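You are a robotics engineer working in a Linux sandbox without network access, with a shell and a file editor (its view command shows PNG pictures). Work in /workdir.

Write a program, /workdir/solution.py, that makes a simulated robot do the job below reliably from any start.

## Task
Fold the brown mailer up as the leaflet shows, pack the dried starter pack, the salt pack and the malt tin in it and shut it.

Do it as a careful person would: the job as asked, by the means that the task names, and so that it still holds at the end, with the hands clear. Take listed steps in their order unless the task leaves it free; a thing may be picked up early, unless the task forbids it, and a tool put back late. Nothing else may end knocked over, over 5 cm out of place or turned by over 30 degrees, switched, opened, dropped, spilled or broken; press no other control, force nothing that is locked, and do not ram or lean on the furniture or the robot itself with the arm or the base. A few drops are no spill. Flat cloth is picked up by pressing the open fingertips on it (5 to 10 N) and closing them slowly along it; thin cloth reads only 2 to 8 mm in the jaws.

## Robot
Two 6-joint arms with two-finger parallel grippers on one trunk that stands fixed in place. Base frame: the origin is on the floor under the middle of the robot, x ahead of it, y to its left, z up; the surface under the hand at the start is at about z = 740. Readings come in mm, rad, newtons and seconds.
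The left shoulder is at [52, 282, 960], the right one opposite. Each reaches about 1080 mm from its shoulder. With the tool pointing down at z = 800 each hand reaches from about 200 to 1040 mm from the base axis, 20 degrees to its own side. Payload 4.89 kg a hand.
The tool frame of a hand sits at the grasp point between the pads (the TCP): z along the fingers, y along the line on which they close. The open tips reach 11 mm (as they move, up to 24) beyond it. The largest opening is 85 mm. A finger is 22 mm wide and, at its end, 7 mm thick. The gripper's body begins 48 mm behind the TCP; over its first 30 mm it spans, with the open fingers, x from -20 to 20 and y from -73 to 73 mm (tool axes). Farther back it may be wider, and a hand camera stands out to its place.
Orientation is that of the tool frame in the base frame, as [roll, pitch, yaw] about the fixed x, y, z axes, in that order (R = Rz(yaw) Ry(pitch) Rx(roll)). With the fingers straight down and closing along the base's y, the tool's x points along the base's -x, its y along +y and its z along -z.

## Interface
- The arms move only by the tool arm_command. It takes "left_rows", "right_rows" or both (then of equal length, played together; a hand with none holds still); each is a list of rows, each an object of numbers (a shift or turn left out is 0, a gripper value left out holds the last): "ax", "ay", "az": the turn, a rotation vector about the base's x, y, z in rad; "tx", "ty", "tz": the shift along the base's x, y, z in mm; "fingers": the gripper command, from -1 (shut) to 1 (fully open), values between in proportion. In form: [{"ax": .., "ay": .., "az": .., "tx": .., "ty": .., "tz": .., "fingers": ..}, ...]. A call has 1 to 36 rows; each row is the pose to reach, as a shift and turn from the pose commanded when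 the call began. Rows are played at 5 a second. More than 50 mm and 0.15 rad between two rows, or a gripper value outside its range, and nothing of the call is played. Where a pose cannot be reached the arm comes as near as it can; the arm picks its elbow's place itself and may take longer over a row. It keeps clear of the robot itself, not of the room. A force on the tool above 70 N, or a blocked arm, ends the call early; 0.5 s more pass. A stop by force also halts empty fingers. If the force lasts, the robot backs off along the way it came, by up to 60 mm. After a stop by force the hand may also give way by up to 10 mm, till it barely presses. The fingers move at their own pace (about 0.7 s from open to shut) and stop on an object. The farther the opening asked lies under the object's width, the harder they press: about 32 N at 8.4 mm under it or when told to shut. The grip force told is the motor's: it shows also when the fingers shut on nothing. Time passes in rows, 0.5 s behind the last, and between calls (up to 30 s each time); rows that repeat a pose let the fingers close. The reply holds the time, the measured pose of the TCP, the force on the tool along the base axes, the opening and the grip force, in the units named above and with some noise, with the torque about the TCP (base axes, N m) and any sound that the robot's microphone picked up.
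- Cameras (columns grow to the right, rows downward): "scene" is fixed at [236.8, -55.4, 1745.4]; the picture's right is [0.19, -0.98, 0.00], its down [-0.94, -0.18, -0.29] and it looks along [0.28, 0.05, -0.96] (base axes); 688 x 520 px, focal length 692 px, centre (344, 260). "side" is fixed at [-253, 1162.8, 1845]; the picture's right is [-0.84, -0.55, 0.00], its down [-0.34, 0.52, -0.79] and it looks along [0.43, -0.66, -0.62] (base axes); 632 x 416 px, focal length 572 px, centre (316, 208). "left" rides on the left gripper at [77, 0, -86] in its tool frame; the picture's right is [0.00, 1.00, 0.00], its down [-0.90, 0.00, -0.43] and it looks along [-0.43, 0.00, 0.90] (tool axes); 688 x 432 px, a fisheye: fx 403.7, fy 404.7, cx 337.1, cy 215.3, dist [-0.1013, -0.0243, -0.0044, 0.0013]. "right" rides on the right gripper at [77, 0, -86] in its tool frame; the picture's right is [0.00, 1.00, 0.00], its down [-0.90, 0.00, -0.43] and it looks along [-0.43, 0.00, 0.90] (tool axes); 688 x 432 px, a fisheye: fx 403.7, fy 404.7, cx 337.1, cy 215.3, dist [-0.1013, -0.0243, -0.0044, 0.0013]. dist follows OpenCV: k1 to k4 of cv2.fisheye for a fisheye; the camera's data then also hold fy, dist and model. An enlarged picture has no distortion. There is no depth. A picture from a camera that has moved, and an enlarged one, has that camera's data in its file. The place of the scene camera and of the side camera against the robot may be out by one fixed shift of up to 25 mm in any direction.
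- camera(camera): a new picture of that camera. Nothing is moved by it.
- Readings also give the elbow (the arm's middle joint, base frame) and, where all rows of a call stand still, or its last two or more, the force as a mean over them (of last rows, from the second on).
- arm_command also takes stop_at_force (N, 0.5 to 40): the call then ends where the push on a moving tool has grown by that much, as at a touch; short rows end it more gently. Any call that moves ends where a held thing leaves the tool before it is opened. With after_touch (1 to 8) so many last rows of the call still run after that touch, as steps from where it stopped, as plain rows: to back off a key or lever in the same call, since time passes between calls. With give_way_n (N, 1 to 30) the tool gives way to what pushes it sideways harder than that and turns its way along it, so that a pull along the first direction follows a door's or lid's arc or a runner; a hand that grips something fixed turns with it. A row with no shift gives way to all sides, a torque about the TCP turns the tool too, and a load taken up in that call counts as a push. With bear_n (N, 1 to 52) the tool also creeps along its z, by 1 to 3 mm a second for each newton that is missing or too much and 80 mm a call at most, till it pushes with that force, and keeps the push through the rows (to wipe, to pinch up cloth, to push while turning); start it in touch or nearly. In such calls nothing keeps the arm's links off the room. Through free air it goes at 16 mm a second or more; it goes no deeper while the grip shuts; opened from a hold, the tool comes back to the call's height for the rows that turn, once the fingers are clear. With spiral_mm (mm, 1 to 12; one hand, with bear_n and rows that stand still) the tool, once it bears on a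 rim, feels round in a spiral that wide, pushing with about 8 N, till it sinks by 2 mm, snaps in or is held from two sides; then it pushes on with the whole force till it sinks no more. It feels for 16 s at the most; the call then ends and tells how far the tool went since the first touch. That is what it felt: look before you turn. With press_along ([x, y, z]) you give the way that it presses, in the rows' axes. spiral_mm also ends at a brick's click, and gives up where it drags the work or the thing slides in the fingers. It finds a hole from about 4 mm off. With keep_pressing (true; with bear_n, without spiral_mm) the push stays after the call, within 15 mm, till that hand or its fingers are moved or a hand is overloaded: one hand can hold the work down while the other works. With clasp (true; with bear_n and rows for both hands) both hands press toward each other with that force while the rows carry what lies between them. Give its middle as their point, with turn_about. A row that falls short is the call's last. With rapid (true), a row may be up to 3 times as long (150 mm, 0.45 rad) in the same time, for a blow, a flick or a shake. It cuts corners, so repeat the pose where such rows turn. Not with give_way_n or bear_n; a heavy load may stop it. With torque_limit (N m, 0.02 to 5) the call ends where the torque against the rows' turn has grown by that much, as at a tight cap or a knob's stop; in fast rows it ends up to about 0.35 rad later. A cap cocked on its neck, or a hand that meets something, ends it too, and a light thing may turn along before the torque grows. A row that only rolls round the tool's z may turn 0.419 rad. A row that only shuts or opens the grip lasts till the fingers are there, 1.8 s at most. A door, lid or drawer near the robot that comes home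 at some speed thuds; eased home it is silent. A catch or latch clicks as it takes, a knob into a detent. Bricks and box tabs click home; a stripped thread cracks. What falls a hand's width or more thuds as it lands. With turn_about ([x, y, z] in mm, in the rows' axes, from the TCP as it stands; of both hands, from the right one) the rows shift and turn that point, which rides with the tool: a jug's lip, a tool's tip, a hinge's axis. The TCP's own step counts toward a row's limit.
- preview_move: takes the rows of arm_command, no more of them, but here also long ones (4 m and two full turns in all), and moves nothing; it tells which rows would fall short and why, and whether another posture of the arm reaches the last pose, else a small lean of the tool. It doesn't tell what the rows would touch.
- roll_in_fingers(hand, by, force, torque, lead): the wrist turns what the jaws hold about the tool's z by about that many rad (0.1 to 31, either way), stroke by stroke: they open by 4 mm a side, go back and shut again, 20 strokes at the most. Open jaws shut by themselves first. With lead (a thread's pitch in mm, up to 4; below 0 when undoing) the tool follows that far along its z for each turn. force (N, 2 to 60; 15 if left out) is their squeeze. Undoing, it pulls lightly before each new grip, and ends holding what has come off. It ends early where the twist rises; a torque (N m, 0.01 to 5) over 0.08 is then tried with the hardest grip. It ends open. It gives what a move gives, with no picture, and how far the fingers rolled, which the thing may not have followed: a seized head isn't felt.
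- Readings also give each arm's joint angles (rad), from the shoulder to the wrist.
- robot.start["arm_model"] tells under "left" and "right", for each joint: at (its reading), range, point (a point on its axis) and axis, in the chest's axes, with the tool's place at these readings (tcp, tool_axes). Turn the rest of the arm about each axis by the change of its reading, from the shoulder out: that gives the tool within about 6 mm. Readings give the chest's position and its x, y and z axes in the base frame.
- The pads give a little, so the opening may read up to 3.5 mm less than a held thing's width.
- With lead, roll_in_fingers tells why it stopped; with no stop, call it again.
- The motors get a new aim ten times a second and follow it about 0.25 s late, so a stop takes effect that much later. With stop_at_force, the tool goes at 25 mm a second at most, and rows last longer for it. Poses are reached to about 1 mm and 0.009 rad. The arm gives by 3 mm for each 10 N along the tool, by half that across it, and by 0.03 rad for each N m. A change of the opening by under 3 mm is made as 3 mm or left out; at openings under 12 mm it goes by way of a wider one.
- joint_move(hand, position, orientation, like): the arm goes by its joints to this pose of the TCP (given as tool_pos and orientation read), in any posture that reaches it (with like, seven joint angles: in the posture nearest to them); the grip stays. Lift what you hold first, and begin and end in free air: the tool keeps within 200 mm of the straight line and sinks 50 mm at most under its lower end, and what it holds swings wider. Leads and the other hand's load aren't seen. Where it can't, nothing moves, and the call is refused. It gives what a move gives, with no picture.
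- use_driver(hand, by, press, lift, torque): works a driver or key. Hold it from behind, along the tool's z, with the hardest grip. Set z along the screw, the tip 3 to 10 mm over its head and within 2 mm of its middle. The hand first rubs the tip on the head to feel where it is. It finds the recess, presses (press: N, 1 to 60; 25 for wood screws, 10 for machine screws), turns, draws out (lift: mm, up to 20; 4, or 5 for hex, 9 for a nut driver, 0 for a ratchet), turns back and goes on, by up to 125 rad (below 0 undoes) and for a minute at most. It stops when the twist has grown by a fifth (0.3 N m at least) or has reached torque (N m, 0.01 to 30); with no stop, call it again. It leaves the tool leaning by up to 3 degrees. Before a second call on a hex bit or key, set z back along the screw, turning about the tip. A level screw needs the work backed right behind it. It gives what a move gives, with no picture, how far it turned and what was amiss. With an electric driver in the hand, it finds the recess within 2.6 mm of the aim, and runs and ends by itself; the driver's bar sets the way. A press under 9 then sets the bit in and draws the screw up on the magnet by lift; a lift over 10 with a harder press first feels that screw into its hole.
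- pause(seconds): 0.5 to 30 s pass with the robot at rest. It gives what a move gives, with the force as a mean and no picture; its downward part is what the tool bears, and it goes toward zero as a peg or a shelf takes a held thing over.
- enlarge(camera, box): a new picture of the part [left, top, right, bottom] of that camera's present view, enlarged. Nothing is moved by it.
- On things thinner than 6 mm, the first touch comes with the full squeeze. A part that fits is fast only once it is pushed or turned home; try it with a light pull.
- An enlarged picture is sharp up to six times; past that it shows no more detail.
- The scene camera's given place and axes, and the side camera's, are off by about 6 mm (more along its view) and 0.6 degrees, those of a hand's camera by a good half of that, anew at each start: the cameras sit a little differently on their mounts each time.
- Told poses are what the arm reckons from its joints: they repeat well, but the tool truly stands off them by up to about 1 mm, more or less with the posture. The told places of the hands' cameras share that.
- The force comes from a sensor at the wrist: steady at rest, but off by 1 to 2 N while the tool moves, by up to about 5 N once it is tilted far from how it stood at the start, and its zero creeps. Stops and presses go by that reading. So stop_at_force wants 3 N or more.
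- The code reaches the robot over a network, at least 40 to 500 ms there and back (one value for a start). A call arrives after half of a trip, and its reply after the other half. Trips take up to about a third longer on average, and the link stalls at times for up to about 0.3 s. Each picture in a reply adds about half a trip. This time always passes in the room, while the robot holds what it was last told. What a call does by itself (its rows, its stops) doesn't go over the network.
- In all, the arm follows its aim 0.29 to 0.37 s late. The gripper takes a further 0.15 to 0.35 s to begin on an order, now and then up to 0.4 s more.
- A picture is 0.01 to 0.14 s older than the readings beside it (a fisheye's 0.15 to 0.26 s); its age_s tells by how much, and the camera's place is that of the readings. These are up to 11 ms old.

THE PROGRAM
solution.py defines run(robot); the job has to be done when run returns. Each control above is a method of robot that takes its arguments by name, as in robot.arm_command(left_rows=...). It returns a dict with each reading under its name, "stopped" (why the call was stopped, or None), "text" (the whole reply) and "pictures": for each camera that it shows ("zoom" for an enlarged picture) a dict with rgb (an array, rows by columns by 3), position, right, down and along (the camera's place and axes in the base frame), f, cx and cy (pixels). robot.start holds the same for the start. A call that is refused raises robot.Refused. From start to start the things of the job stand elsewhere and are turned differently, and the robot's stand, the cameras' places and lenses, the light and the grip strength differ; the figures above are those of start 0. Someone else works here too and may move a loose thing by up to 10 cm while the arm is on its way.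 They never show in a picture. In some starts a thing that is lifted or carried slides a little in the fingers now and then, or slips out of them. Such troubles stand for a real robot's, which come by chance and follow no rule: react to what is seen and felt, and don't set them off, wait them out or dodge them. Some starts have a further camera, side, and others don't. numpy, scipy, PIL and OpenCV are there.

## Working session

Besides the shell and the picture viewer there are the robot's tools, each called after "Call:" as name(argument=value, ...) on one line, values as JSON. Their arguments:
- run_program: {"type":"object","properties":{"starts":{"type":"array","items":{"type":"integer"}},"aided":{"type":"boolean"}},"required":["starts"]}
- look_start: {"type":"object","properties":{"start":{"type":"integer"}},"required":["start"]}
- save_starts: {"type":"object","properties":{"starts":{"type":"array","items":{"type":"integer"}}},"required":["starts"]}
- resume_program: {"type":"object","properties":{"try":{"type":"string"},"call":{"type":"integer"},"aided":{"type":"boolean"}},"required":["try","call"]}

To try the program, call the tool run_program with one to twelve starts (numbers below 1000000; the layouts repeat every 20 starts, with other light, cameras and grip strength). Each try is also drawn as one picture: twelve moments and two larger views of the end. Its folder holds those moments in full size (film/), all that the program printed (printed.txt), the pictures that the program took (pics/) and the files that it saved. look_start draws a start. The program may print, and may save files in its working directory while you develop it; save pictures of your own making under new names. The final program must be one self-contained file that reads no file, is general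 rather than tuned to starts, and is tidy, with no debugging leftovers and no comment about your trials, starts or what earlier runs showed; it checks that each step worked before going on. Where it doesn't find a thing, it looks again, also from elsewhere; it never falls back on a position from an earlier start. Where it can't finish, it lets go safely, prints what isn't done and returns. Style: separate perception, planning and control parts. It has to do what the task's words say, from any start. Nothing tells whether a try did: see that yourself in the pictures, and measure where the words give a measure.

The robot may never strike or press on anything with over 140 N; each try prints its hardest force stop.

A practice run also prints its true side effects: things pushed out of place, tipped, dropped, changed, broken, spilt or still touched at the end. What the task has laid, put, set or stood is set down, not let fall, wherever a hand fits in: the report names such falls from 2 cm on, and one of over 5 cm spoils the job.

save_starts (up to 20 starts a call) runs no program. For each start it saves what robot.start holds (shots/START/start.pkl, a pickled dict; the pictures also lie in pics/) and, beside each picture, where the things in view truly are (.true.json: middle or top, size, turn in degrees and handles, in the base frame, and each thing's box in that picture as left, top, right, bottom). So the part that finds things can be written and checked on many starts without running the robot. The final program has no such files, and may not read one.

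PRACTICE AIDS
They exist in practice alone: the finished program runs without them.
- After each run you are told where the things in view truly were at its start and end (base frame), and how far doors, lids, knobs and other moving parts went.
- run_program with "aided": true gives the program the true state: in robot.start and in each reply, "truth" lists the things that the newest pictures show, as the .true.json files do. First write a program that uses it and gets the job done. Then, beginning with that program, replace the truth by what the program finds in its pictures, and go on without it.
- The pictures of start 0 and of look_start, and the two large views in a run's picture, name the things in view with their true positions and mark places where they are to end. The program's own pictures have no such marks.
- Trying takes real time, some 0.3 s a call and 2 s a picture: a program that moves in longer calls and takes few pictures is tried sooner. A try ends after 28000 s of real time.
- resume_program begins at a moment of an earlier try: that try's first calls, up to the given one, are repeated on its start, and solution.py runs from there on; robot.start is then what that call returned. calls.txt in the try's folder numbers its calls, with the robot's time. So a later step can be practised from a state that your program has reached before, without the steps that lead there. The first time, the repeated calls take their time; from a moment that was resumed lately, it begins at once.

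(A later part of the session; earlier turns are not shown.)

```bash
cd /workdir; cat src/f_job.py src/x_dev.py
```

```text
# ======================================================================================
# The job: each step is done, looked at and, if need be, done again
# ======================================================================================

# For each thing: the hand's lean, the grip's place along it and below its top, where in the box it is
# set down, and how far it is then pushed toward its side wall to leave room for the last one.
PACKING = {
    "malt tin": dict(lean=20, along=0, depth=11, u=22, v=21, push=31),
    "dried starter pack": dict(lean=7, along=0, depth=11, u=-22, v=-2, push=-28),
    "salt pack": dict(lean=6, along=-11, depth=9, u=5, v=2, push=0),
}
TRIES = 3


class Job:
    def __init__(self, robot):
        self.hands, self.eyes = Hands(robot), Eyes(robot)
        self.folder, self.planner = Folder(self.hands), Planner(self.hands.arms)
        self.places = {}
        self.station = None
        self.steps = [
            ("finding the blank and the things", self.survey),
            ("raising the front and back walls", self.fold_walls),
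            ("folding in the ears", self.fold_ears),
            ("raising the outer side walls", self.raise_sides),
            ("locking the side walls", self.lock_sides),
            ("packing the three things", self.pack_all),
            ("folding the lid's flap and wings", self.fold_lid),
            ("shutting the lid", self.shut),
        ]

    def do(self):
        while self.steps:
            self.steps[0][1]()
            self.steps.pop(0)
        self.folder.clear()

    # --- looking and trying again ---

    @property
    def box(self):
        return self.folder.box

    def angle(self, crease):
        return self.eyes.tracker.angle(crease)

    def shape(self):
        return mailer_faces(self.eyes.tracker.state[Tracker.ANGLES])[::2]

    def look(self, *creases):
        cameras = [hand for hand in SIDE if self.folder.doing[hand] == "parked"]
        self.folder.box = self.eyes.measure_mailer(self.box, cameras, creases)

    def look_afresh(self, *creases):
        """Clears the hands away and finds the mailer again, wherever it now lies."""
        self.folder.clear()
        try:
            self.look(*creases)
        except Trouble:
            self.folder.box = self.eyes.seek_mailer()
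            self.look(*creases)

    def attempt(self, action, done, creases=()):
        """Repeats an action, which is told the number of its try, until it is seen to be done."""
        for count in range(TRIES):
            try:
                action(count)
                if done():
                    return
                self.look_afresh(*creases)
                if done():
                    return
                reason = "it did not come out as it should"
            except Trouble as trouble:
                reason = str(trouble)
                self.look_afresh(*creases)
            print(f"{self.steps[0][0]}: {reason}")
        raise Trouble(reason)

    def fold(self, action, *wanted):
        """Attempts an action after which each crease of the (crease, usual angle, least angle) given has to stand."""
        creases = [crease for crease, _, _ in wanted]
        done = lambda: all(self.angle(crease) >= least for crease, _, least in wanted)

        def act(count):
            action(count)
            for crease, usual, _ in wanted:
                self.eyes.tracker.expect(crease, usual, 5.0)
            self.look(*creases)

        self.attempt(act, done, creases)

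    def hold(self, hand, under_flap=False):
        """Has this hand hold the mailer at its station by the front wall, and the other one wait beside it."""
        folder = self.folder
        folder.let_go(OTHER[hand])
        if folder.doing[hand] != "pinching":
            folder.let_go(hand)
            self.look("front")
            if under_flap:
                folder.hold_under_flap(hand)
            else:
                folder.hold_front(hand, self.angle("front"))
            self.eyes.tracker.expect("front", 88, 2.0)
            self.look()
        route = self.planner.route(self.box, self.station, self.shape())
        if route:
            folder.aside(OTHER[hand])
            folder.carry(hand, route)
            folder.park(OTHER[hand])
            self.look()

    def choose_station(self, stage):
        self.station = self.planner.station(stage, self.box, self.shape())

    # --- the steps ---

    def survey(self):
        for count in range(TRIES):
            try:
                return self.gauge()
            except Trouble as trouble:
                reason = str(trouble)
                print(f"{self.steps[0][0]}: {reason}")
        raise Trouble(reason)

    def gauge(self):
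        """Looks at the blank with all cameras, to learn how these sit, and maps the table."""
        eyes, folder = self.eyes, self.folder
        eyes.tracker = Tracker()
        folder.clear()
        folder.box = rough = eyes.seek_mailer()
        first = True
        for hand in SIDE:
            for pose in self.planner.viewpoints(hand, rough):
                folder.swing(hand, rough.inverse() * pose)
                self.hands.wait(0.5)
                eyes.gauge_hand(hand, rough, first)
                first = False
            folder.aside(hand)
        again = eyes.seek_mailer()
        if first or np.linalg.norm(again.origin - rough.origin) > 9 or abs(wrap(again.yaw - rough.yaw)) > 4:
            raise Trouble("the blank was moved")
        eyes.gauge_scene(again)
        folder.box = eyes.tracker.frame
        self.map_table()

    def map_table(self):
        """With both hands aside: where the things lie and where the table is free."""
        views = [self.eyes.view(camera) for camera in CAMERAS]
        self.places = {name: self.eyes.seek_thing(name) for name in self.places or THINGS}
        things = [each[0].world(thing_outline(name, 0)) for name, each in self.places.items() if each]
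        self.planner.table = TableMap(views, self.eyes.tracker.outlines(), things)

    def fold_walls(self):
        folder = self.folder

        def prise(count):
            for _ in range(3):
                overhang = self.planner.overhang(self.box.world(PRISING_SPOT))
                if overhang > 0:
                    folder.drag(overhang + 8)
                    self.look_afresh()
            planned = self.box
            lifter, u, axes = self.planner.prise(planned)
            folder.hold_down(OTHER[lifter], HOLDING_SPOT, axes, 0, 42 + 3 * count)
            self.look()
            if np.linalg.norm(self.box.origin - planned.origin) > 15:
                raise Trouble("the blank was moved")
            folder.prise_front_wall(lifter, u, 19 + 2 * count)
            folder.clear()

        def slide(count):
            self.map_table()
            self.choose_station("walls")
            for _ in range(3):
                if not self.at_station():
                    route = self.planner.route(self.box, self.station, self.shape())
                    folder.slide(*self.planner.slide(self.box, route), self.angle("front"))
                    self.look_afresh("front")

        def front(count):
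            folder.let_go("left")
            folder.fold_front_wall(self.angle("front"), 142 + 4 * count)

        def back(count):
            folder.fold_back_wall(145 + 5 * count)

        self.fold(prise, ("front", 58, 35))
        self.attempt(slide, self.at_station, ["front"])
        self.fold(front, ("front", 88, 70))
        self.fold(back, ("back", 78, 62), ("front", 84, 66))

    def at_station(self):
        return np.linalg.norm(self.box.origin - self.station.origin) < 25 and abs(wrap(self.box.yaw - self.station.yaw)) < 6

    def fold_ears(self):
        self.choose_station("sides")
        for hand in SIDE:
            def ears(count):
                self.hold(OTHER[hand])
                self.folder.fold_ear(hand, 1)
                self.folder.fold_ear(hand, -1)
                self.folder.park(hand)

            self.fold(ears, (f"{hand} back ear", 88, 60), (f"{hand} front ear", 88, 60))

    def raise_sides(self):
        for hand in ("right", "left"):
            def side(count):
                self.hold(OTHER[hand])
                self.folder.raise_side(hand)

            self.fold(side, (f"{hand} outer", 45, 28))

    def lock_sides(self):
        folder, tracker = self.folder, self.eyes.tracker
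        for hand in ("right", "left"):
            creases = [f"{hand} {name}" for name in ("outer", "top", "inner")]

            def lock(count):
                folder.let_go(hand)
                if folder.doing[OTHER[hand]] != "pinching":
                    folder.let_go(OTHER[hand])
                    self.look("back")
                    folder.hold_back(OTHER[hand], min(self.angle("back"), 90))
                    tracker.expect("back", 90, 2.0)
                    self.look()
                bent = self.angle(creases[1]) + self.angle(creases[2])
                folder.roll(hand, self.angle(creases[0]), bent if bent > 20 else 0)
                folder.seat(hand)
                folder.let_go(OTHER[hand])
                for crease in [*creases, "front", "back", f"{hand} front ear", f"{hand} back ear"]:
                    tracker.expect(crease, 90, 2.0)

            if hand == "right":
                folder.let_go("right")
            self.fold(lock, *zip(creases, (90, 89, 91), (80, 60, 60)))
            tracker.locked |= {*creases, "front", "back"}
        folder.let_go("left")

    def pack_all(self):
        for name in PACKING:
            self.pack(name, **PACKING[name])
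        self.places = {}

    def find_thing(self, name, grip):
        """The thing's exact place, from close by; where it isn't as last seen, the whole table is searched."""
        def from_above(places):
            for place in places:
                for _ in range(3):
                    self.folder.hover(self.planner.grasp(name, place, grip).moved(UP * 100))
                    near, place = place, self.eyes.measure_thing(name, place, "right")
                    if place is None:
                        break
                    if np.linalg.norm(place.origin - near.origin) < 25:
                        return place
            return None

        place = from_above(self.places[name][:1])
        if place is None:
            self.folder.clear()
            self.eyes.view("scene")
            seen = [self.eyes.measure_thing(name, each, "scene") for each in self.eyes.seek_thing(name)]
            seen = [each for each in seen if each]
            if not seen:
                raise Trouble(f"the {name} was not found")
            place = from_above(seen) or seen[0]
        self.places[name] = [place]
        return place

    def pack(self, name, lean, along, depth, u, v, push):
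        folder, width, axes = self.folder, THINGS[name][0], stance(-V, 0, -lean)
        grip = tip_at(vec(0, along, THING_HEIGHT - depth), axes, width)
        inside = lambda: self.eyes.sees_inside(name, self.box)

        def stow(count):
            if count and inside():
                return
            folder.pick(self.planner.grasp(name, self.find_thing(name, grip), grip), width)
            self.look()
            folder.put(grip.moved(vec(u, v, CARD)), width)
            if push:
                face = vec(u - np.sign(push) * width / 2, v + along, 0)
                folder.shove(face, face + U * push, axes)
            folder.leave_box()

        self.attempt(stow, inside)

    def fold_lid(self):
        folder = self.folder
        folder.clear()
        self.planner.table = TableMap([self.eyes.view(camera) for camera in CAMERAS], self.eyes.tracker.outlines(), [])
        self.choose_station("lid")

        def flap(count):
            self.hold("right")
            folder.fold_flap()

        self.fold(flap, ("flap", 46, 25))
        for hand in SIDE:
            def wing(count):
                self.hold(OTHER[hand], under_flap=True)
                folder.fold_wing(hand, 166 + 5 * count)
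                folder.park(hand)

            self.fold(wing, (f"{hand} wing", 93, 84))

    def shut(self):
        folder = self.folder
        self.station = Frame.level(*self.station.origin, 0)

        def close(count):
            if self.angle("lid") < 20:
                if not self.at_station():
                    self.hold("left", under_flap=True)
                    folder.clear()
                    self.look()
                folder.back_stop()
                self.look()
                folder.tuck_in()
                folder.press_lid(66.5)
            elif self.angle("flap") > 80 and self.angle("lid") > 60:
                folder.swing("right", on_lid(self.angle("lid"))[0].moved(UP * 60), 80)
                folder.press_lid(self.angle("lid") - 6)
            else:
                raise Trouble("the flap lies outside the front wall")
            folder.let_go("left")

        self.fold(close, ("lid", 91, 85), ("flap", 88, 75))


def run(robot):
    job = Job(robot)
    try:
        job.do()
        print("The mailer is folded, packed and shut.")
    except (Trouble, robot.Refused) as trouble:
        print(f"Stopped: {trouble}. Not done: {'; '.join(name for name, _ in job.steps) or 'clearing the hands'}.")
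        try:
            job.folder.clear()
        except (Trouble, robot.Refused) as trouble:
            print(f"The hands could not be taken clear: {trouble}.")


# ---------------- development only ----------------
import pickle, traceback
np.set_printoptions(precision=1, suppress=True, linewidth=250)
def short(n): return ''.join(w[0] for w in n.split()) if n!='lid' else n
PIV={'back wall':(0,51.6),'front wall':(0,-51.6),'left outer wall':(-93.4,0),'right outer wall':(93.4,0)}
MINE={'fw':'front','bw':'back','lid':'lid','tf':'flap',**{h[0]+k:f'{h} {n}' for h in SIDE for k,n in dict(be='back ear',fe='front ear',lw='wing',ow='outer',wt='top',iw='inner').items()}}
class Spy:
    def __init__(s,robot):
        s.r=robot; s.T={}; s.n=0; s.t=0; s.f=open('log.txt','w'); s.ang={}; s.saved=[]; s.job=None; s.pics=[]
    def say(s,*a): print('%4d t%3.0f'%(s.n,s.t),*a,file=s.f,flush=True)
    def __getattr__(s,n):
        f=getattr(s.r,n)
        if n in('start','Refused'): return f
        def g(**k):
            s.n+=1; r=f(**k); s.t=r.get('time',s.t); now={t['name'].replace('brown mailer ',''):t for t in r.get('truth',[])}
            s.T={**s.T,**now} if n in('camera','enlarge') else now
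            if n in('camera','enlarge'): s.pics.append(s.n); s.saved.append(dict(n=s.n,cam=k['camera'],truth=now,state=s.job.eyes.tracker.state.copy()))
            else:
                x=' | '.join(l for l in r['text'].split('\n') if l.strip() and not l.startswith(('time','left_','right_','chest','left joints allow','right joints allow','stops so far')) and 'as much as was asked' not in l)
                if x: s.say('    >',(x or r['stopped'])[:230])
            return r
        return g
    def fit(s):
        T=s.T; A=[];B=[]
        for k,p in PIV.items():
            if k in T and 'pivot' in T[k]: A.append(p); B.append(T[k]['pivot'][:2])
        if 'brown mailer' in T:
            m=T['brown mailer']
            for e in(-1,0,1): A.append((e*60,0)); B.append(np.array(m['centre'][:2])+e*60*vec(cos(m['yaw']),sin(m['yaw'])))
        if len(A)<2: return None
        A=np.array(A,float);B=np.array(B,float); a,b=(A-A.mean(0))@[1,1j],(B-B.mean(0))@[1,1j]; z=np.sum(b*a.conj()); z/=abs(z); c=B.mean(0)@[1,1j]-z*(A.mean(0)@[1,1j])
        return Frame.level(c.real,c.imag,740,np.degrees(np.angle(z)))
    def state(s,est=False):
        j=s.job; f=s.fit(); now={short(k):round(v['now']) for k,v in s.T.items() if 'now' in v and short(k) in MINE}; out=[]
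        ch={k:v for k,v in now.items() if abs(v-s.ang.get(k,0))>=3}; s.ang.update(ch)
        if f and j.box: d=f.local(j.box.origin); out.append('err(%.1f %.1f %.1f)'%(d[0],d[1],wrap(j.box.yaw-f.yaw)))
        m=s.T.get('brown mailer',{})
        if m and m.get('tilt',0)>2: out.append('tilt%.0f'%m['tilt'])
        out+=['%s=%d'%x for x in ch.items()]
        if est: out+=['[%s~%d/%d]'%(k,j.angle(MINE[k]),v) for k,v in now.items() if abs(j.angle(MINE[k])-v)>5]
        else: out+=['%s%s w%.1f'%(k[0].upper(),j.hands.force(k)@j.box.axes,j.hands.opening(k)) for k in SIDE if j.box and j.folder.doing[k] in('pinching','pressing')]
        return ' '.join(out)
    def watch(s,job):
        s.job=job
        def wrapup(o,name,after):
            f=getattr(o,name)
            def g(*a,**k):
                try: r=f(*a,**k)
                except Trouble as e: s.say('!!',name,e,s.state()); raise
                after(name,a,r); return r
            setattr(o,name,g)
        fr=lambda f:f and '%.0f %.0f %.0f'%(*f.origin[:2],f.yaw)
        for n in 'drag hold_down hold_front hold_under_flap hold_back back_stop carry prise_front_wall slide fold_front_wall scoop fold_back_wall fold_ear fold_wing raise_side roll seat pick put shove fold_flap tuck_in press_lid put_back'.split():
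            wrapup(job.folder,n,lambda n,a,r:s.say(' ',n,a[0] if a and isinstance(a[0],str) else '',s.state(),'w%.1f'%job.hands.opening('right') if n=='pick' else ''))
        upd=Tracker.update
        def update(k,v): s.L=0; s.L=upd(k,v); return s.L
        Tracker.update=update
        wrapup(job,'look',lambda n,a,r:s.say('look',fr(job.box),'L%d'%s.L,s.state(True)))
        wrapup(job,'gauge',lambda n,a,r:s.say('gauged',fr(job.box),s.state(True),job.eyes.tracker.state[22:].reshape(3,6).round(1).tolist()))
        wrapup(job,'map_table',lambda n,a,r:(s.say('map edge %.0f back %.0f'%(job.planner.table.edge.mean(),job.planner.table.back),{k[:4]:[fr(x) for x in v] for k,v in job.places.items()}),pickle.dump(dict(vars(job.planner.table)),open('map%d.pkl'%s.n,'wb'))))
        wrapup(job.planner,'station',lambda n,a,r:s.say('station',a[0],fr(r)))
        wrapup(job.planner,'prise',lambda n,a,r:s.say('plan',r[0],r[1],r[2][:,2]*10))
        wrapup(job.planner,'slide',lambda n,a,r:s.say('plan slide',r[0],len(r[2]),'of',len(a[1]),fr(r[2][-1])))
        def thing(n,a,r):
            t=s.T.get(a[0]); s.say('thing',a[0][:4],fr(r),t and r and 'err %s %.0f'%((r.origin-t['centre'])[:2],wrap(r.yaw+90-t['yaw'],180)))
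        wrapup(job.eyes,'measure_thing',thing)
        wrapup(job.eyes,'sees_inside',lambda n,a,r:s.say('inside',a[0][:4],r,[(k[:4],(s.fit() or job.box).local(s.T[k]['centre']),round(s.T[k].get('tilt',0))) for k in THINGS if k in s.T]))
        best=Matches.best
        def b(m):
            r=best(m); s.scores.append('%.2f'%r[1]); return r
        s.scores=[]; Matches.best=b; say=s.say
        def say2(*a): say(*a,'sc '+','.join(s.scores[-9:]) if s.scores else ''); s.scores.clear()
        s.say=say2
_run,_Job=run,Job
def run(robot):
    global Job
    spy=Spy(robot)
    def Job(r): j=_Job(r); spy.watch(j); globals().get('tweak',lambda *a:0)(j,spy); return j
    try: _run(spy)
    except Exception: traceback.print_exc(); spy.say(traceback.format_exc())
    finally: pickle.dump(spy.saved,open('saved.pkl','wb')); spy.say('end',spy.state(True))
```

```bash
cd /workdir; cat src/b_vision.py
```

```text
# ======================================================================================
# Perception: colours, outlines and the estimate of where things are
# ======================================================================================

TABLE, ROBOT_FRONT = 740.0, 160.0
CAMERAS = ("scene", "left", "right")


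def ramp(values, zero, one):
    return np.clip((values - zero) / (one - zero), 0, 1)


def plane_grid(centre, half, cell, z):
    """Points of a level plane round `centre`, x growing with the first index and y with the second."""
    x, y = (c + cell * np.arange(-int(h / cell), int(h / cell) + 1) for c, h in zip(centre, np.broadcast_to(half, 2)))
    return np.stack(np.broadcast_arrays(x[:, None], y[None, :], z), -1)


def paint(outlines, shape):
    """A mask of the filled outlines, which are given as (column, row) points."""
    mask = np.zeros(shape, np.uint8)
    for outline in outlines:
        cv2.fillPoly(mask, [np.round(np.clip(outline, -2e4, 2e4) * 16).astype(np.int32)], 1, shift=4)
    return mask


def sample(image, pixels):
    """The image's values at these (column, row) points; zero outside it."""
    return ndimage.map_coordinates(image, [pixels[..., 1], pixels[..., 0]], order=1)


class View:
    """A picture, with its colours told apart from those of the table's wood."""

    def __init__(self, camera, picture, error):
        self.camera, self.picture, self.error = camera, picture, error
        self.told = Frame(picture["position"], np.column_stack([picture[k] for k in ("right", "down", "along")]))
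        self.shape = picture["rgb"].shape[:2]
        smooth = cv2.GaussianBlur(picture["rgb"].astype(np.float32), (0, 0), 0.9)
        red, green, blue = np.moveaxis(np.log(smooth + 6), -1, 0)
        self.red, self.yellow, self.light = self._against_table(red - green, green - blue, green, smooth[..., 0] > 248)
        self.table = ramp(self.red, 0.036, 0.018) * (self.red > -0.04) * (np.abs(self.yellow) < 0.1) * (self.light > -1.1)
        self.card = ramp(self.red, 0.018, 0.036) * (self.red < 0.3) * (np.abs(self.yellow - 0.14) < 0.2) * (self.light > -1.7)

    def _against_table(self, red, yellow, light, glaring):
        """The wood's hue drifts with its brightness; this follows that drift and takes it out."""
        def colours(pixels):
            pixels = pixels[self.holds(pixels) & (sample(glaring * 1.0, pixels) == 0)]
            return np.column_stack([sample(each, pixels) for each in (red, yellow, light)])

        values = colours(self.project(plane_grid((480, 100), (260, 700), 7, TABLE).reshape(-1, 3)))
        if len(values) < 100:
            return red - 9, yellow - 9, light - 9
        some = values[::len(values) // 500 + 1]
        alike = np.exp(-np.sum(((some[:, None] - some) / (0.02, 0.04, 0.15)) ** 2, -1))
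        usual = some[np.argmax(alike.sum(1) * np.exp(3 * some[:, 2]) * ramp(some[:, 1], 0.08, 0.18))]
        # A fisheye's dim rim would pass for shadow, so shadows are judged from the middle of its picture.
        shaded = values if self.camera == "scene" else colours(np.mgrid[180:510:3, 20:300:3].reshape(2, -1).T)
        curve = {0: usual}
        for step in [*range(1, 12), *range(-1, -22, -1)]:
            guess = curve[step - np.sign(step)] * (1, 1, 0) + (0, 0, usual[2] + 0.05 * step)
            some = values if step > -4 else shaded
            near = some[np.all(np.abs(some - guess) < (0.02, 0.05, 0.025), axis=1)]
            curve[step] = np.r_[np.median(near[:, :2], axis=0), guess[2]] if len(near) > 25 else guess
            curve[step][0] = np.clip(curve[step][0], usual[0] - 0.012, usual[0] + 0.04)
        reds, yellows, lights = np.array([curve[step] for step in sorted(curve)]).T
        red, yellow = red - np.interp(light, lights, reds), yellow - np.interp(light, lights, yellows)
        return np.where(glaring, np.maximum(red, 0), red), yellow, light - usual[2]

    def pose(self, error=None):
        """Where the camera truly is; the error of a hand's camera rides with it."""
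        error = self.error if error is None else error
        mount = np.eye(3) if self.camera == "scene" else self.told.axes
        spin = Rotation.from_rotvec(mount @ np.radians(error[3:])).as_matrix()
        return Frame(self.told.origin + mount @ error[:3], spin @ self.told.axes)

    def project(self, points, error=None):
        local, lens = self.pose(error).local(points), self.picture
        if lens.get("model") == "fisheye":
            radius = np.hypot(local[..., 0], local[..., 1]) + 1e-9
            angle = np.minimum(np.arctan2(radius, local[..., 2]), 1.25)
            scale = angle * np.polyval([*lens["dist"][::-1], 1], angle ** 2) / radius
        else:
            scale = 1 / np.maximum(local[..., 2], 1)
        return local[..., :2] * scale[..., None] * (lens["f"], lens.get("fy", lens["f"])) + (lens["cx"], lens["cy"]) - 0.5

    def holds(self, pixels):
        return np.all((pixels > 3) & (pixels < np.array(self.shape[::-1]) - 4), axis=-1)

    def evidence(self, name):
        """For each pixel: 1 where it looks like this thing, -1 where like its ground, 0 where like neither."""
        if name == "mailer":
            return self.card - self.table
        if name == "malt tin":
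            thing = (self.red > 0.33) & (self.yellow < 0.12) & (self.light > -2.2)
        elif name == "salt pack":
            thing = (self.red < -0.17) & (self.yellow < -0.33) & (self.light > -2.0)
        else:
            thing = ramp(self.red, -0.008, -0.022) * (self.red > -0.13) * (np.abs(self.yellow) < 0.1) * (self.light > -0.9)
        return thing - (self.table + self.card) * (1 - thing)

    def search(self, name, outlines, near, reach, yaws, cell):
        """Scores a shape at the places round the frame `near`, turned by each of the yaws."""
        eye, level = self.pose().origin, near.origin[2] + outlines[-1][0, 2]

        def shadow(yaw):
            shapes = [(near * Frame.level(0, 0, 0, yaw)).world(each) for each in outlines]
            return [(eye + (p - eye) * ((level - eye[2]) / (p[:, 2:] - eye[2])) - near.origin)[:, 1::-1] / cell for p in shapes]

        shadows = [shadow(yaw) for yaw in yaws]
        half = int(max(np.abs(np.vstack(each)).max() for each in shadows)) + 8
        spots = plane_grid(near.origin[:2], np.asarray(reach) + half * cell + 0.01, cell, level)
        flat = sample(self.evidence(name), self.project(spots)).astype(np.float32)
        scores = []
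        for each in shadows:
            inside = paint([outline + half for outline in each], (2 * half + 1,) * 2)
            rim = cv2.dilate(inside, np.ones((13, 13), np.uint8)) - inside
            pattern = (0.6 * inside / inside.sum() - 0.4 * rim / rim.sum()).astype(np.float32)
            scores.append(cv2.matchTemplate(flat, pattern, cv2.TM_CCORR))
        return Matches(np.array(scores), near, yaws, cell)


class Matches:
    """The scores of a search, by yaw and place."""

    def __init__(self, scores, near, yaws, cell):
        self.scores, self.near, self.yaws, self.cell = scores, near, yaws, cell
        self.middle = np.array(scores.shape) // 2

    def best(self):
        """The frame that fits best and its score. The next call gives the best one elsewhere."""
        k, i, j = np.unravel_index(np.argmax(self.scores), self.scores.shape)
        score, far = float(self.scores[k, i, j]), int(40 / self.cell)
        self.scores[:, max(i - far, 0):i + far, max(j - far, 0):j + far] = -1
        shift = vec(i - self.middle[1], j - self.middle[2], 0) * self.cell
        return (self.near * Frame.level(0, 0, 0, self.yaws[k])).moved(shift), score

    def unmoved(self):
        """The best score close to the frame round which was searched."""
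        return float(self.scores[tuple(slice(m - 1, m + 2) for m in self.middle)].max())


class Tracker:
    """A Kalman estimate of the mailer's pose and creases together with how each camera truly sits.

    It is measured by the edges at which the card stands out against the table."""

    POSE, ANGLES, SHAPE = slice(0, 6), slice(6, 6 + len(CREASES)), 6 + len(CREASES)
    ENDS = np.cumsum([len(face) for name in PANELS for face in FLAT_FACES[name]])

    def __init__(self):
        self.state = np.zeros(self.SHAPE + 6 * len(CAMERAS))
        spread = [0] * self.SHAPE + [16] * 3 + [0.6] * 3 + ([3] * 3 + [0.35] * 3) * 2
        self.covariance = np.diag(np.square(spread))
        self.locked = set()

    @property
    def frame(self):
        return Frame.level(*self.state[:2], TABLE, self.state[5])

    def angle(self, crease):
        return self.state[6 + CREASES.index(crease)]

    def error(self, camera, state=None):
        first = self.SHAPE + 6 * CAMERAS.index(camera)
        return (self.state if state is None else state)[first:first + 6]

    def outlines(self, state=None):
        state = self.state if state is None else state
        pose = Frame(state[:3] + UP * TABLE, turn(UP, state[5]) @ Rotation.from_euler("xy", state[3:5], degrees=True).as_matrix())
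        return [pose.world(face) for face in mailer_faces(state[self.ANGLES])]

    def _reset(self, index, value, spread):
        self.state[index] = value
        self.covariance[index, :] = self.covariance[:, index] = 0
        self.covariance[index, index] = spread ** 2

    def put(self, frame, spread=5.0):
        """Starts anew from a rough place of the mailer."""
        for index, pair in enumerate(zip((*frame.origin[:2], 0, 0, 0, frame.yaw), (spread, spread, 0.4, 0.25, 0.25, spread / 3))):
            self._reset(index, *pair)
        for crease in CREASES:
            self.expect(crease, self.angle(crease), 1.5 if abs(self.angle(crease)) < 20 or crease in self.locked else 5.0)

    def expect(self, crease, angle, spread):
        self._reset(6 + CREASES.index(crease), angle, spread)

    def agreement(self, views, state):
        """How much more card than table lies inside the mailer's outline, in square millimetres."""
        outlines, total = self.outlines(state), 0.0
        for view in views:
            mask = paint([view.project(each) for each in outlines], view.shape)
            pixel = np.linalg.norm(view.told.origin - self.frame.origin) / view.picture["f"]
            total += np.sum(view.evidence("mailer")[mask > 0]) * pixel ** 2
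        return total

    def scan(self, views, crease):
        """Finds the angle of one crease from afar; where the pictures don't tell, the expected one stays."""
        index, expected = 6 + CREASES.index(crease), self.angle(crease)
        angles = np.r_[expected, np.arange(0, 101, 7)]
        states = np.tile(self.state, (len(angles), 1))
        states[:, index] = angles
        scores = [self.agreement(views, state) - 6 * abs(state[index] - expected) for state in states]
        self.expect(crease, angles[int(np.argmax(scores))], 5.0)

    def _edges(self, view, state, narrowing):
        """Outline points that lie on the silhouette: how far off the seen edge is, and how the state moves them."""
        place = lambda points, at: view.project(points, self.error(view.camera, at))
        outlines = self.outlines(state)
        drawn = [place(each, state) for each in outlines]
        mask = paint([each * 3 + 1 for each in drawn], (view.shape[0] * 3, view.shape[1] * 3))
        pixels = np.vstack(drawn)
        normals = np.vstack([np.roll(each, -1, 0) - np.roll(each, 1, 0) for each in drawn])[:, ::-1] * (1, -1)
        normals /= np.linalg.norm(normals, axis=1, keepdims=True) + 1e-9
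        clear = lambda side: sum(sample(mask, (pixels + side * far * normals) * 3 + 1) for far in (0.7, 3, 6)) == 0
        outward = clear(1).astype(int) - clear(-1)
        chosen = np.flatnonzero((outward != 0) & view.holds(pixels))
        pixels, normals = pixels[chosen], normals[chosen] * outward[chosen, None]
        points = np.vstack(outlines)[chosen]
        rates = np.zeros((len(chosen), len(state)))
        for index in range(len(state)):
            nudged = state + 0.05 * (np.arange(len(state)) == index)
            moved = np.vstack(self.outlines(nudged))[chosen] if index < self.SHAPE else points
            rates[:, index] = np.sum((place(moved, nudged) - pixels) * normals, 1) / 0.05
        span = np.clip(3 * narrowing * np.sqrt(np.sum(rates @ self.covariance * rates, 1)), 3, 40)

        offsets, evidence = np.arange(-44, 44.1, 0.5), view.evidence("mailer")
        across = pixels[:, None] + normals[:, None] * offsets[:, None]
        profile = np.mean([sample(evidence, across + (normals[:, ::-1] * (side, -side))[:, None]) for side in (-1.5, 0, 1.5)], 0)
        inner = ndimage.correlate1d(profile, np.r_[np.linspace(1, 2, 7), np.zeros(8)] / 10.5)
        outer = ndimage.correlate1d(profile, np.r_[np.zeros(8), np.linspace(2, 1, 7)] / 10.5)
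        strength = (inner - outer) * (inner > 0.4) * (outer < -0.4) * (np.abs(offsets) <= span[:, None])
        best = np.argmax(strength * (1 - 0.3 * (offsets / span[:, None]) ** 2), 1)
        seen = strength[np.arange(len(best)), best] > 0
        scale = view.picture["f"] / np.linalg.norm(points - view.told.origin, axis=1)
        weights = seen / (2 * scale + 2) ** 2 / (1 + (offsets[best] / np.maximum(span / 3, 1.2)) ** 2)
        return rates, offsets[best], weights, seen

    def update(self, views):
        """Fits the estimate to these pictures; returns the length of edge (mm) that bears it out."""
        self.covariance[self.SHAPE:, self.SHAPE:] += np.diag(np.square([0.1] * 3 + [0.01] * 3 + ([0.35] * 3 + [0.04] * 3) * 2))
        known, state = np.linalg.inv(self.covariance), self.state.copy()
        for narrowing in (1, 0.8, 0.6, 0.4, 0.25, 0.15, 0.1, 0.05):
            rates, offsets, weights, seen = (np.concatenate(each) for each in zip(*[self._edges(view, state, narrowing) for view in views]))
            information = known + rates.T * weights @ rates
            state += np.linalg.solve(information, rates.T @ (weights * offsets) + known @ (self.state - state))
        length = 5.0 * np.sum(seen & (np.abs(offsets) < 2))
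        if length < 400:
            raise Trouble("the mailer is not where it was expected")
        self.state[:], self.covariance = state, np.linalg.inv(information)
        return length


class TableMap:
    """Where the table is free, where its near edge runs and where the leaflet bars the way."""

    CELL = 8.0
    SPOTS = plane_grid((520, 150), (440, 650), CELL, TABLE)

    def __init__(self, views, mailer, things):
        x, y = self.SPOTS[..., 0], self.SPOTS[..., 1]
        seen = lambda mask: np.max([sample(mask(view), view.project(self.SPOTS)) for view in views], 0) > 0.5
        cover = lambda outlines: paint([self.cells(each) for each in outlines], x.shape) > 0
        own = ndimage.binary_dilation(cover(mailer), iterations=2)
        self.edge = self._near_edge(seen(lambda view: view.table * (view.light > -0.35)) | own)
        free = ndimage.median_filter(seen(lambda view: view.table) | own | (x < self.edge + 12), 3)
        free &= ~cover(things) & (x > ROBOT_FRONT)
        self.clearance = self.CELL * (ndimage.distance_transform_edt(free) - ndimage.distance_transform_edt(~free)).astype(np.float32)
        broad = ndimage.binary_opening(ndimage.binary_closing(~free, iterations=3), np.ones((5, 15)))
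        self.back = x[broad & (np.abs(y - 200) < 170) & (x > self.edge + 250)].min(initial=x.max())

    def cells(self, points):
        """The (column, row) of these points in the map."""
        return (np.asarray(points) - self.SPOTS[0, 0])[..., 1::-1] / self.CELL

    def _near_edge(self, table):
        """For each cell, the x of the straight line at which the table begins."""
        x, y = self.SPOTS[..., 0], self.SPOTS[..., 1]
        lines = [first + slope * y for first in np.arange(120, 480, 4) for slope in np.arange(-0.04, 0.05, 0.02)]
        return max(lines, key=lambda line: np.sum(table * ((np.abs(x - line - 20) < 20) * 1.0 - (np.abs(x - line + 20) < 20))))


class Eyes:
    """Takes the pictures and finds the mailer and the things in them."""

    def __init__(self, robot):
        self.robot, self.tracker = robot, Tracker()
        self.scene = None

    def view(self, camera):
        view = View(camera, self.robot.camera(camera=camera)["pictures"][camera], self.tracker.error(camera))
        if camera == "scene":
            self.scene = view
        return view

    def zoom(self, point, width):
        """An enlarged scene picture, so many millimetres wide, round a point."""
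        size = np.array(self.scene.shape[::-1])
        box = size * min(1, width * self.scene.picture["f"] / np.linalg.norm(point - self.scene.told.origin) / size[0])
        corner = np.clip(self.scene.project(point) - box / 2, 0, size - box)
        picture = self.robot.enlarge(camera="scene", box=[int(each) for each in (*corner, *(corner + box))])["pictures"]["zoom"]
        return View("scene", picture, self.tracker.error("scene"))

    def _match_mailer(self, view, near, reach, span):
        outlines = mailer_faces(self.tracker.state[Tracker.ANGLES])[::2]
        return view.search("mailer", outlines[::-1], near, reach, np.arange(-span, span + 1, 3.0), 4)

    def seek_mailer(self):
        """The mailer's rough place, anywhere on the table."""
        frame, score = self._match_mailer(self.view("scene"), Frame.level(470, 200, TABLE, 0), (320, 450), 180).best()
        if score < 0.4:
            raise Trouble("the mailer was not found")
        return frame

    def gauge_hand(self, hand, rough, first):
        """Learns from a picture of the flat blank how this hand's camera sits."""
        view = self.view(hand)
        if first:
            self.tracker.put(self._match_mailer(view, rough, 70, 6).best()[0])
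        self.tracker.update([view])

    def gauge_scene(self, rough):
        """Learns how the scene camera sits, in whose newest picture the blank seemed to lie at `rough`."""
        self.tracker.error("scene")[:2] += (self.tracker.frame.origin - rough.origin)[:2]
        self.tracker.update([self.scene])

    def measure_mailer(self, expected, cameras, creases):
        """The mailer's exact place. The creases named may stand at any angle, the others about as before."""
        views = [self.zoom(expected.world((0, 40, 40)), 600)] + [self.view(camera) for camera in cameras]
        before = {crease: self.tracker.angle(crease) for crease in creases}

        def settle(frame):
            self.tracker.put(frame)
            for crease, angle in before.items():
                self.tracker.expect(crease, angle, 5.0)
            for crease in creases:
                self.tracker.scan(views, crease)

        settle(expected)
        matches = self._match_mailer(views[0], expected, 130, 45)
        unmoved, (elsewhere, score) = matches.unmoved(), matches.best()
        if score > unmoved + 0.06:
            settle(elsewhere)
        self.tracker.update(views)
        return self.tracker.frame

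    def match_thing(self, view, name, near, reach, cell):
        outlines = [thing_outline(name, z) for z in np.linspace(0, THING_HEIGHT, 4)]
        return view.search(name, outlines, near, reach, np.arange(-90, 90, 2.0 * cell) if THINGS[name][1] else [0], cell)

    def seek_thing(self, name):
        """Likely places of a thing anywhere in the newest scene picture, the likeliest first."""
        matches = self.match_thing(self.scene, name, Frame.level(480, 50, TABLE, -90), (320, 500), 2.5)
        places = [matches.best() for _ in range(3)]
        return [frame for frame, score in places if score > max(0.3, places[0][1] - 0.25)]

    def measure_thing(self, name, near, camera):
        """The thing's exact place as this camera sees it, or None."""
        view = self.zoom(near.origin, 420) if camera == "scene" else self.view(camera)
        rough = self.match_thing(view, name, near, 130, 2.5).best()[0]
        frame, score = self.match_thing(view, name, rough, 10, 1.0).best()
        return frame if score > 0.45 else None

    def sees_inside(self, name, box):
        """Whether the thing lies in the box."""
        view = self.zoom(box.world((0, 0, 30)), 320)
        frame, score = self.match_thing(view, name, box.moved(UP * CARD), 80, 2.0).best()
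        return score > 0.3 and bool(np.all(np.abs(box.local(frame.origin)[:2]) < (72, 38)))
```

```bash
sleep 45; cat /tmp/bash_jobs.1000/fec46df4df69/rc; cat /tmp/bash_jobs.1000/fec46df4df69/stdout | cut -c1-220; tail -80 /tmp/all.txt | cut -c1-220
```

```text
cat: /tmp/bash_jobs.1000/fec46df4df69/rc: No such file or directory
```

```bash
sleep 30; cat /tmp/bash_jobs.1000/fec46df4df69/rc; cat /tmp/bash_jobs.1000/fec46df4df69/stdout | cut -c1-220; for n in $(seq 0 19); do echo "== $n"; cut -c1-200 /tmp/dry/out$n.txt | tail -6; done
```

```text
== 0
The mailer is folded, packed and shut.
0 sim 693 real 175 {} [array([-47.,   6.,  10.]), array([ 8.,  5., 10.]), array([58., 26., 10.])]
== 1
The mailer is folded, packed and shut.
1 sim 694 real 169 {} [array([-48.,   5.,  10.]), array([ 7.,  5., 10.]), array([57., 25., 10.])]
== 2
The mailer is folded, packed and shut.
2 sim 708 real 177 {} [array([-49.,   4.,  10.]), array([ 5.,  6., 10.]), array([55., 26., 10.])]
== 3
The mailer is folded, packed and shut.
3 sim 683 real 170 {} [array([-48.,   5.,  10.]), array([ 7.,  5., 10.]), array([52., 22., 10.])]
== 4
The mailer is folded, packed and shut.
4 sim 686 real 207 {} [array([-48.,   5.,  10.]), array([ 6.,  6., 10.]), array([57., 23., 10.])]
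== 5
The mailer is folded, packed and shut.
5 sim 685 real 207 {} [array([-48.,   5.,  10.]), array([ 6.,  5., 10.]), array([57., 26., 10.])]
== 6
The mailer is folded, packed and shut.
6 sim 667 real 134 {} [array([-50.,   3.,  10.]), array([ 5.,  4., 10.]), array([56., 25., 10.])]
== 7
The mailer is folded, packed and shut.
7 sim 686 real 135 {} [array([-48.,   5.,  10.]), array([ 6.,  5., 10.]), array([56., 25., 10.])]
== 8
The mailer is folded, packed and shut.
8 sim 696 real 227 {} [array([-49.,   4.,  10.]), array([ 6.,  5., 10.]), array([56., 25., 10.])]
== 9
The mailer is folded, packed and shut.
9 sim 689 real 220 {} [array([-48.,   4.,  10.]), array([ 7.,  4., 10.]), array([57., 25., 10.])]
== 10
The mailer is folded, packed and shut.
10 sim 692 real 228 {} [array([-48.,   4.,  10.]), array([ 7.,  4., 10.]), array([57., 26., 10.])]
== 11
The mailer is folded, packed and shut.
11 sim 685 real 224 {} [array([-48.,   5.,  10.]), array([ 7.,  5., 10.]), array([57., 26., 10.])]
== 12
The mailer is folded, packed and shut.
12 sim 683 real 227 {} [array([-49.,   4.,  10.]), array([ 6.,  5., 10.]), array([57., 24., 10.])]
== 13
The mailer is folded, packed and shut.
13 sim 691 real 204 {} [array([-48.,   4.,  10.]), array([ 6.,  6., 10.]), array([57., 27., 10.])]
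== 14
The mailer is folded, packed and shut.
14 sim 688 real 204 {} [array([-45.,   9.,  10.]), array([10.,  7., 10.]), array([55., 24., 10.])]
== 15
The mailer is folded, packed and shut.
15 sim 693 real 222 {} [array([-47.,   5.,  10.]), array([ 7.,  5., 10.]), array([58., 26., 10.])]
== 16
The mailer is folded, packed and shut.
16 sim 697 real 216 {} [array([-48.,   7.,  10.]), array([ 7.,  8., 10.]), array([55., 27., 10.])]
== 17
The mailer is folded, packed and shut.
17 sim 685 real 214 {} [array([-47.,   5.,  10.]), array([ 7.,  6., 10.]), array([58., 22., 10.])]
== 18
== 19cat: /tmp/bash_jobs.1000/fec46df4df69/rc: No such file or directory
```

```bash
cd /workdir; sleep 20; cat /tmp/dry/out18.txt /tmp/dry/out19.txt | cut -c1-200; ./mk src/x_dev.py; cp solution.py runs/sol_030.py
```

```text
The mailer is folded, packed and shut.
18 sim 695 real 203 {} [array([-48.,   5.,  10.]), array([ 7.,  5., 10.]), array([58., 25., 10.])]
```

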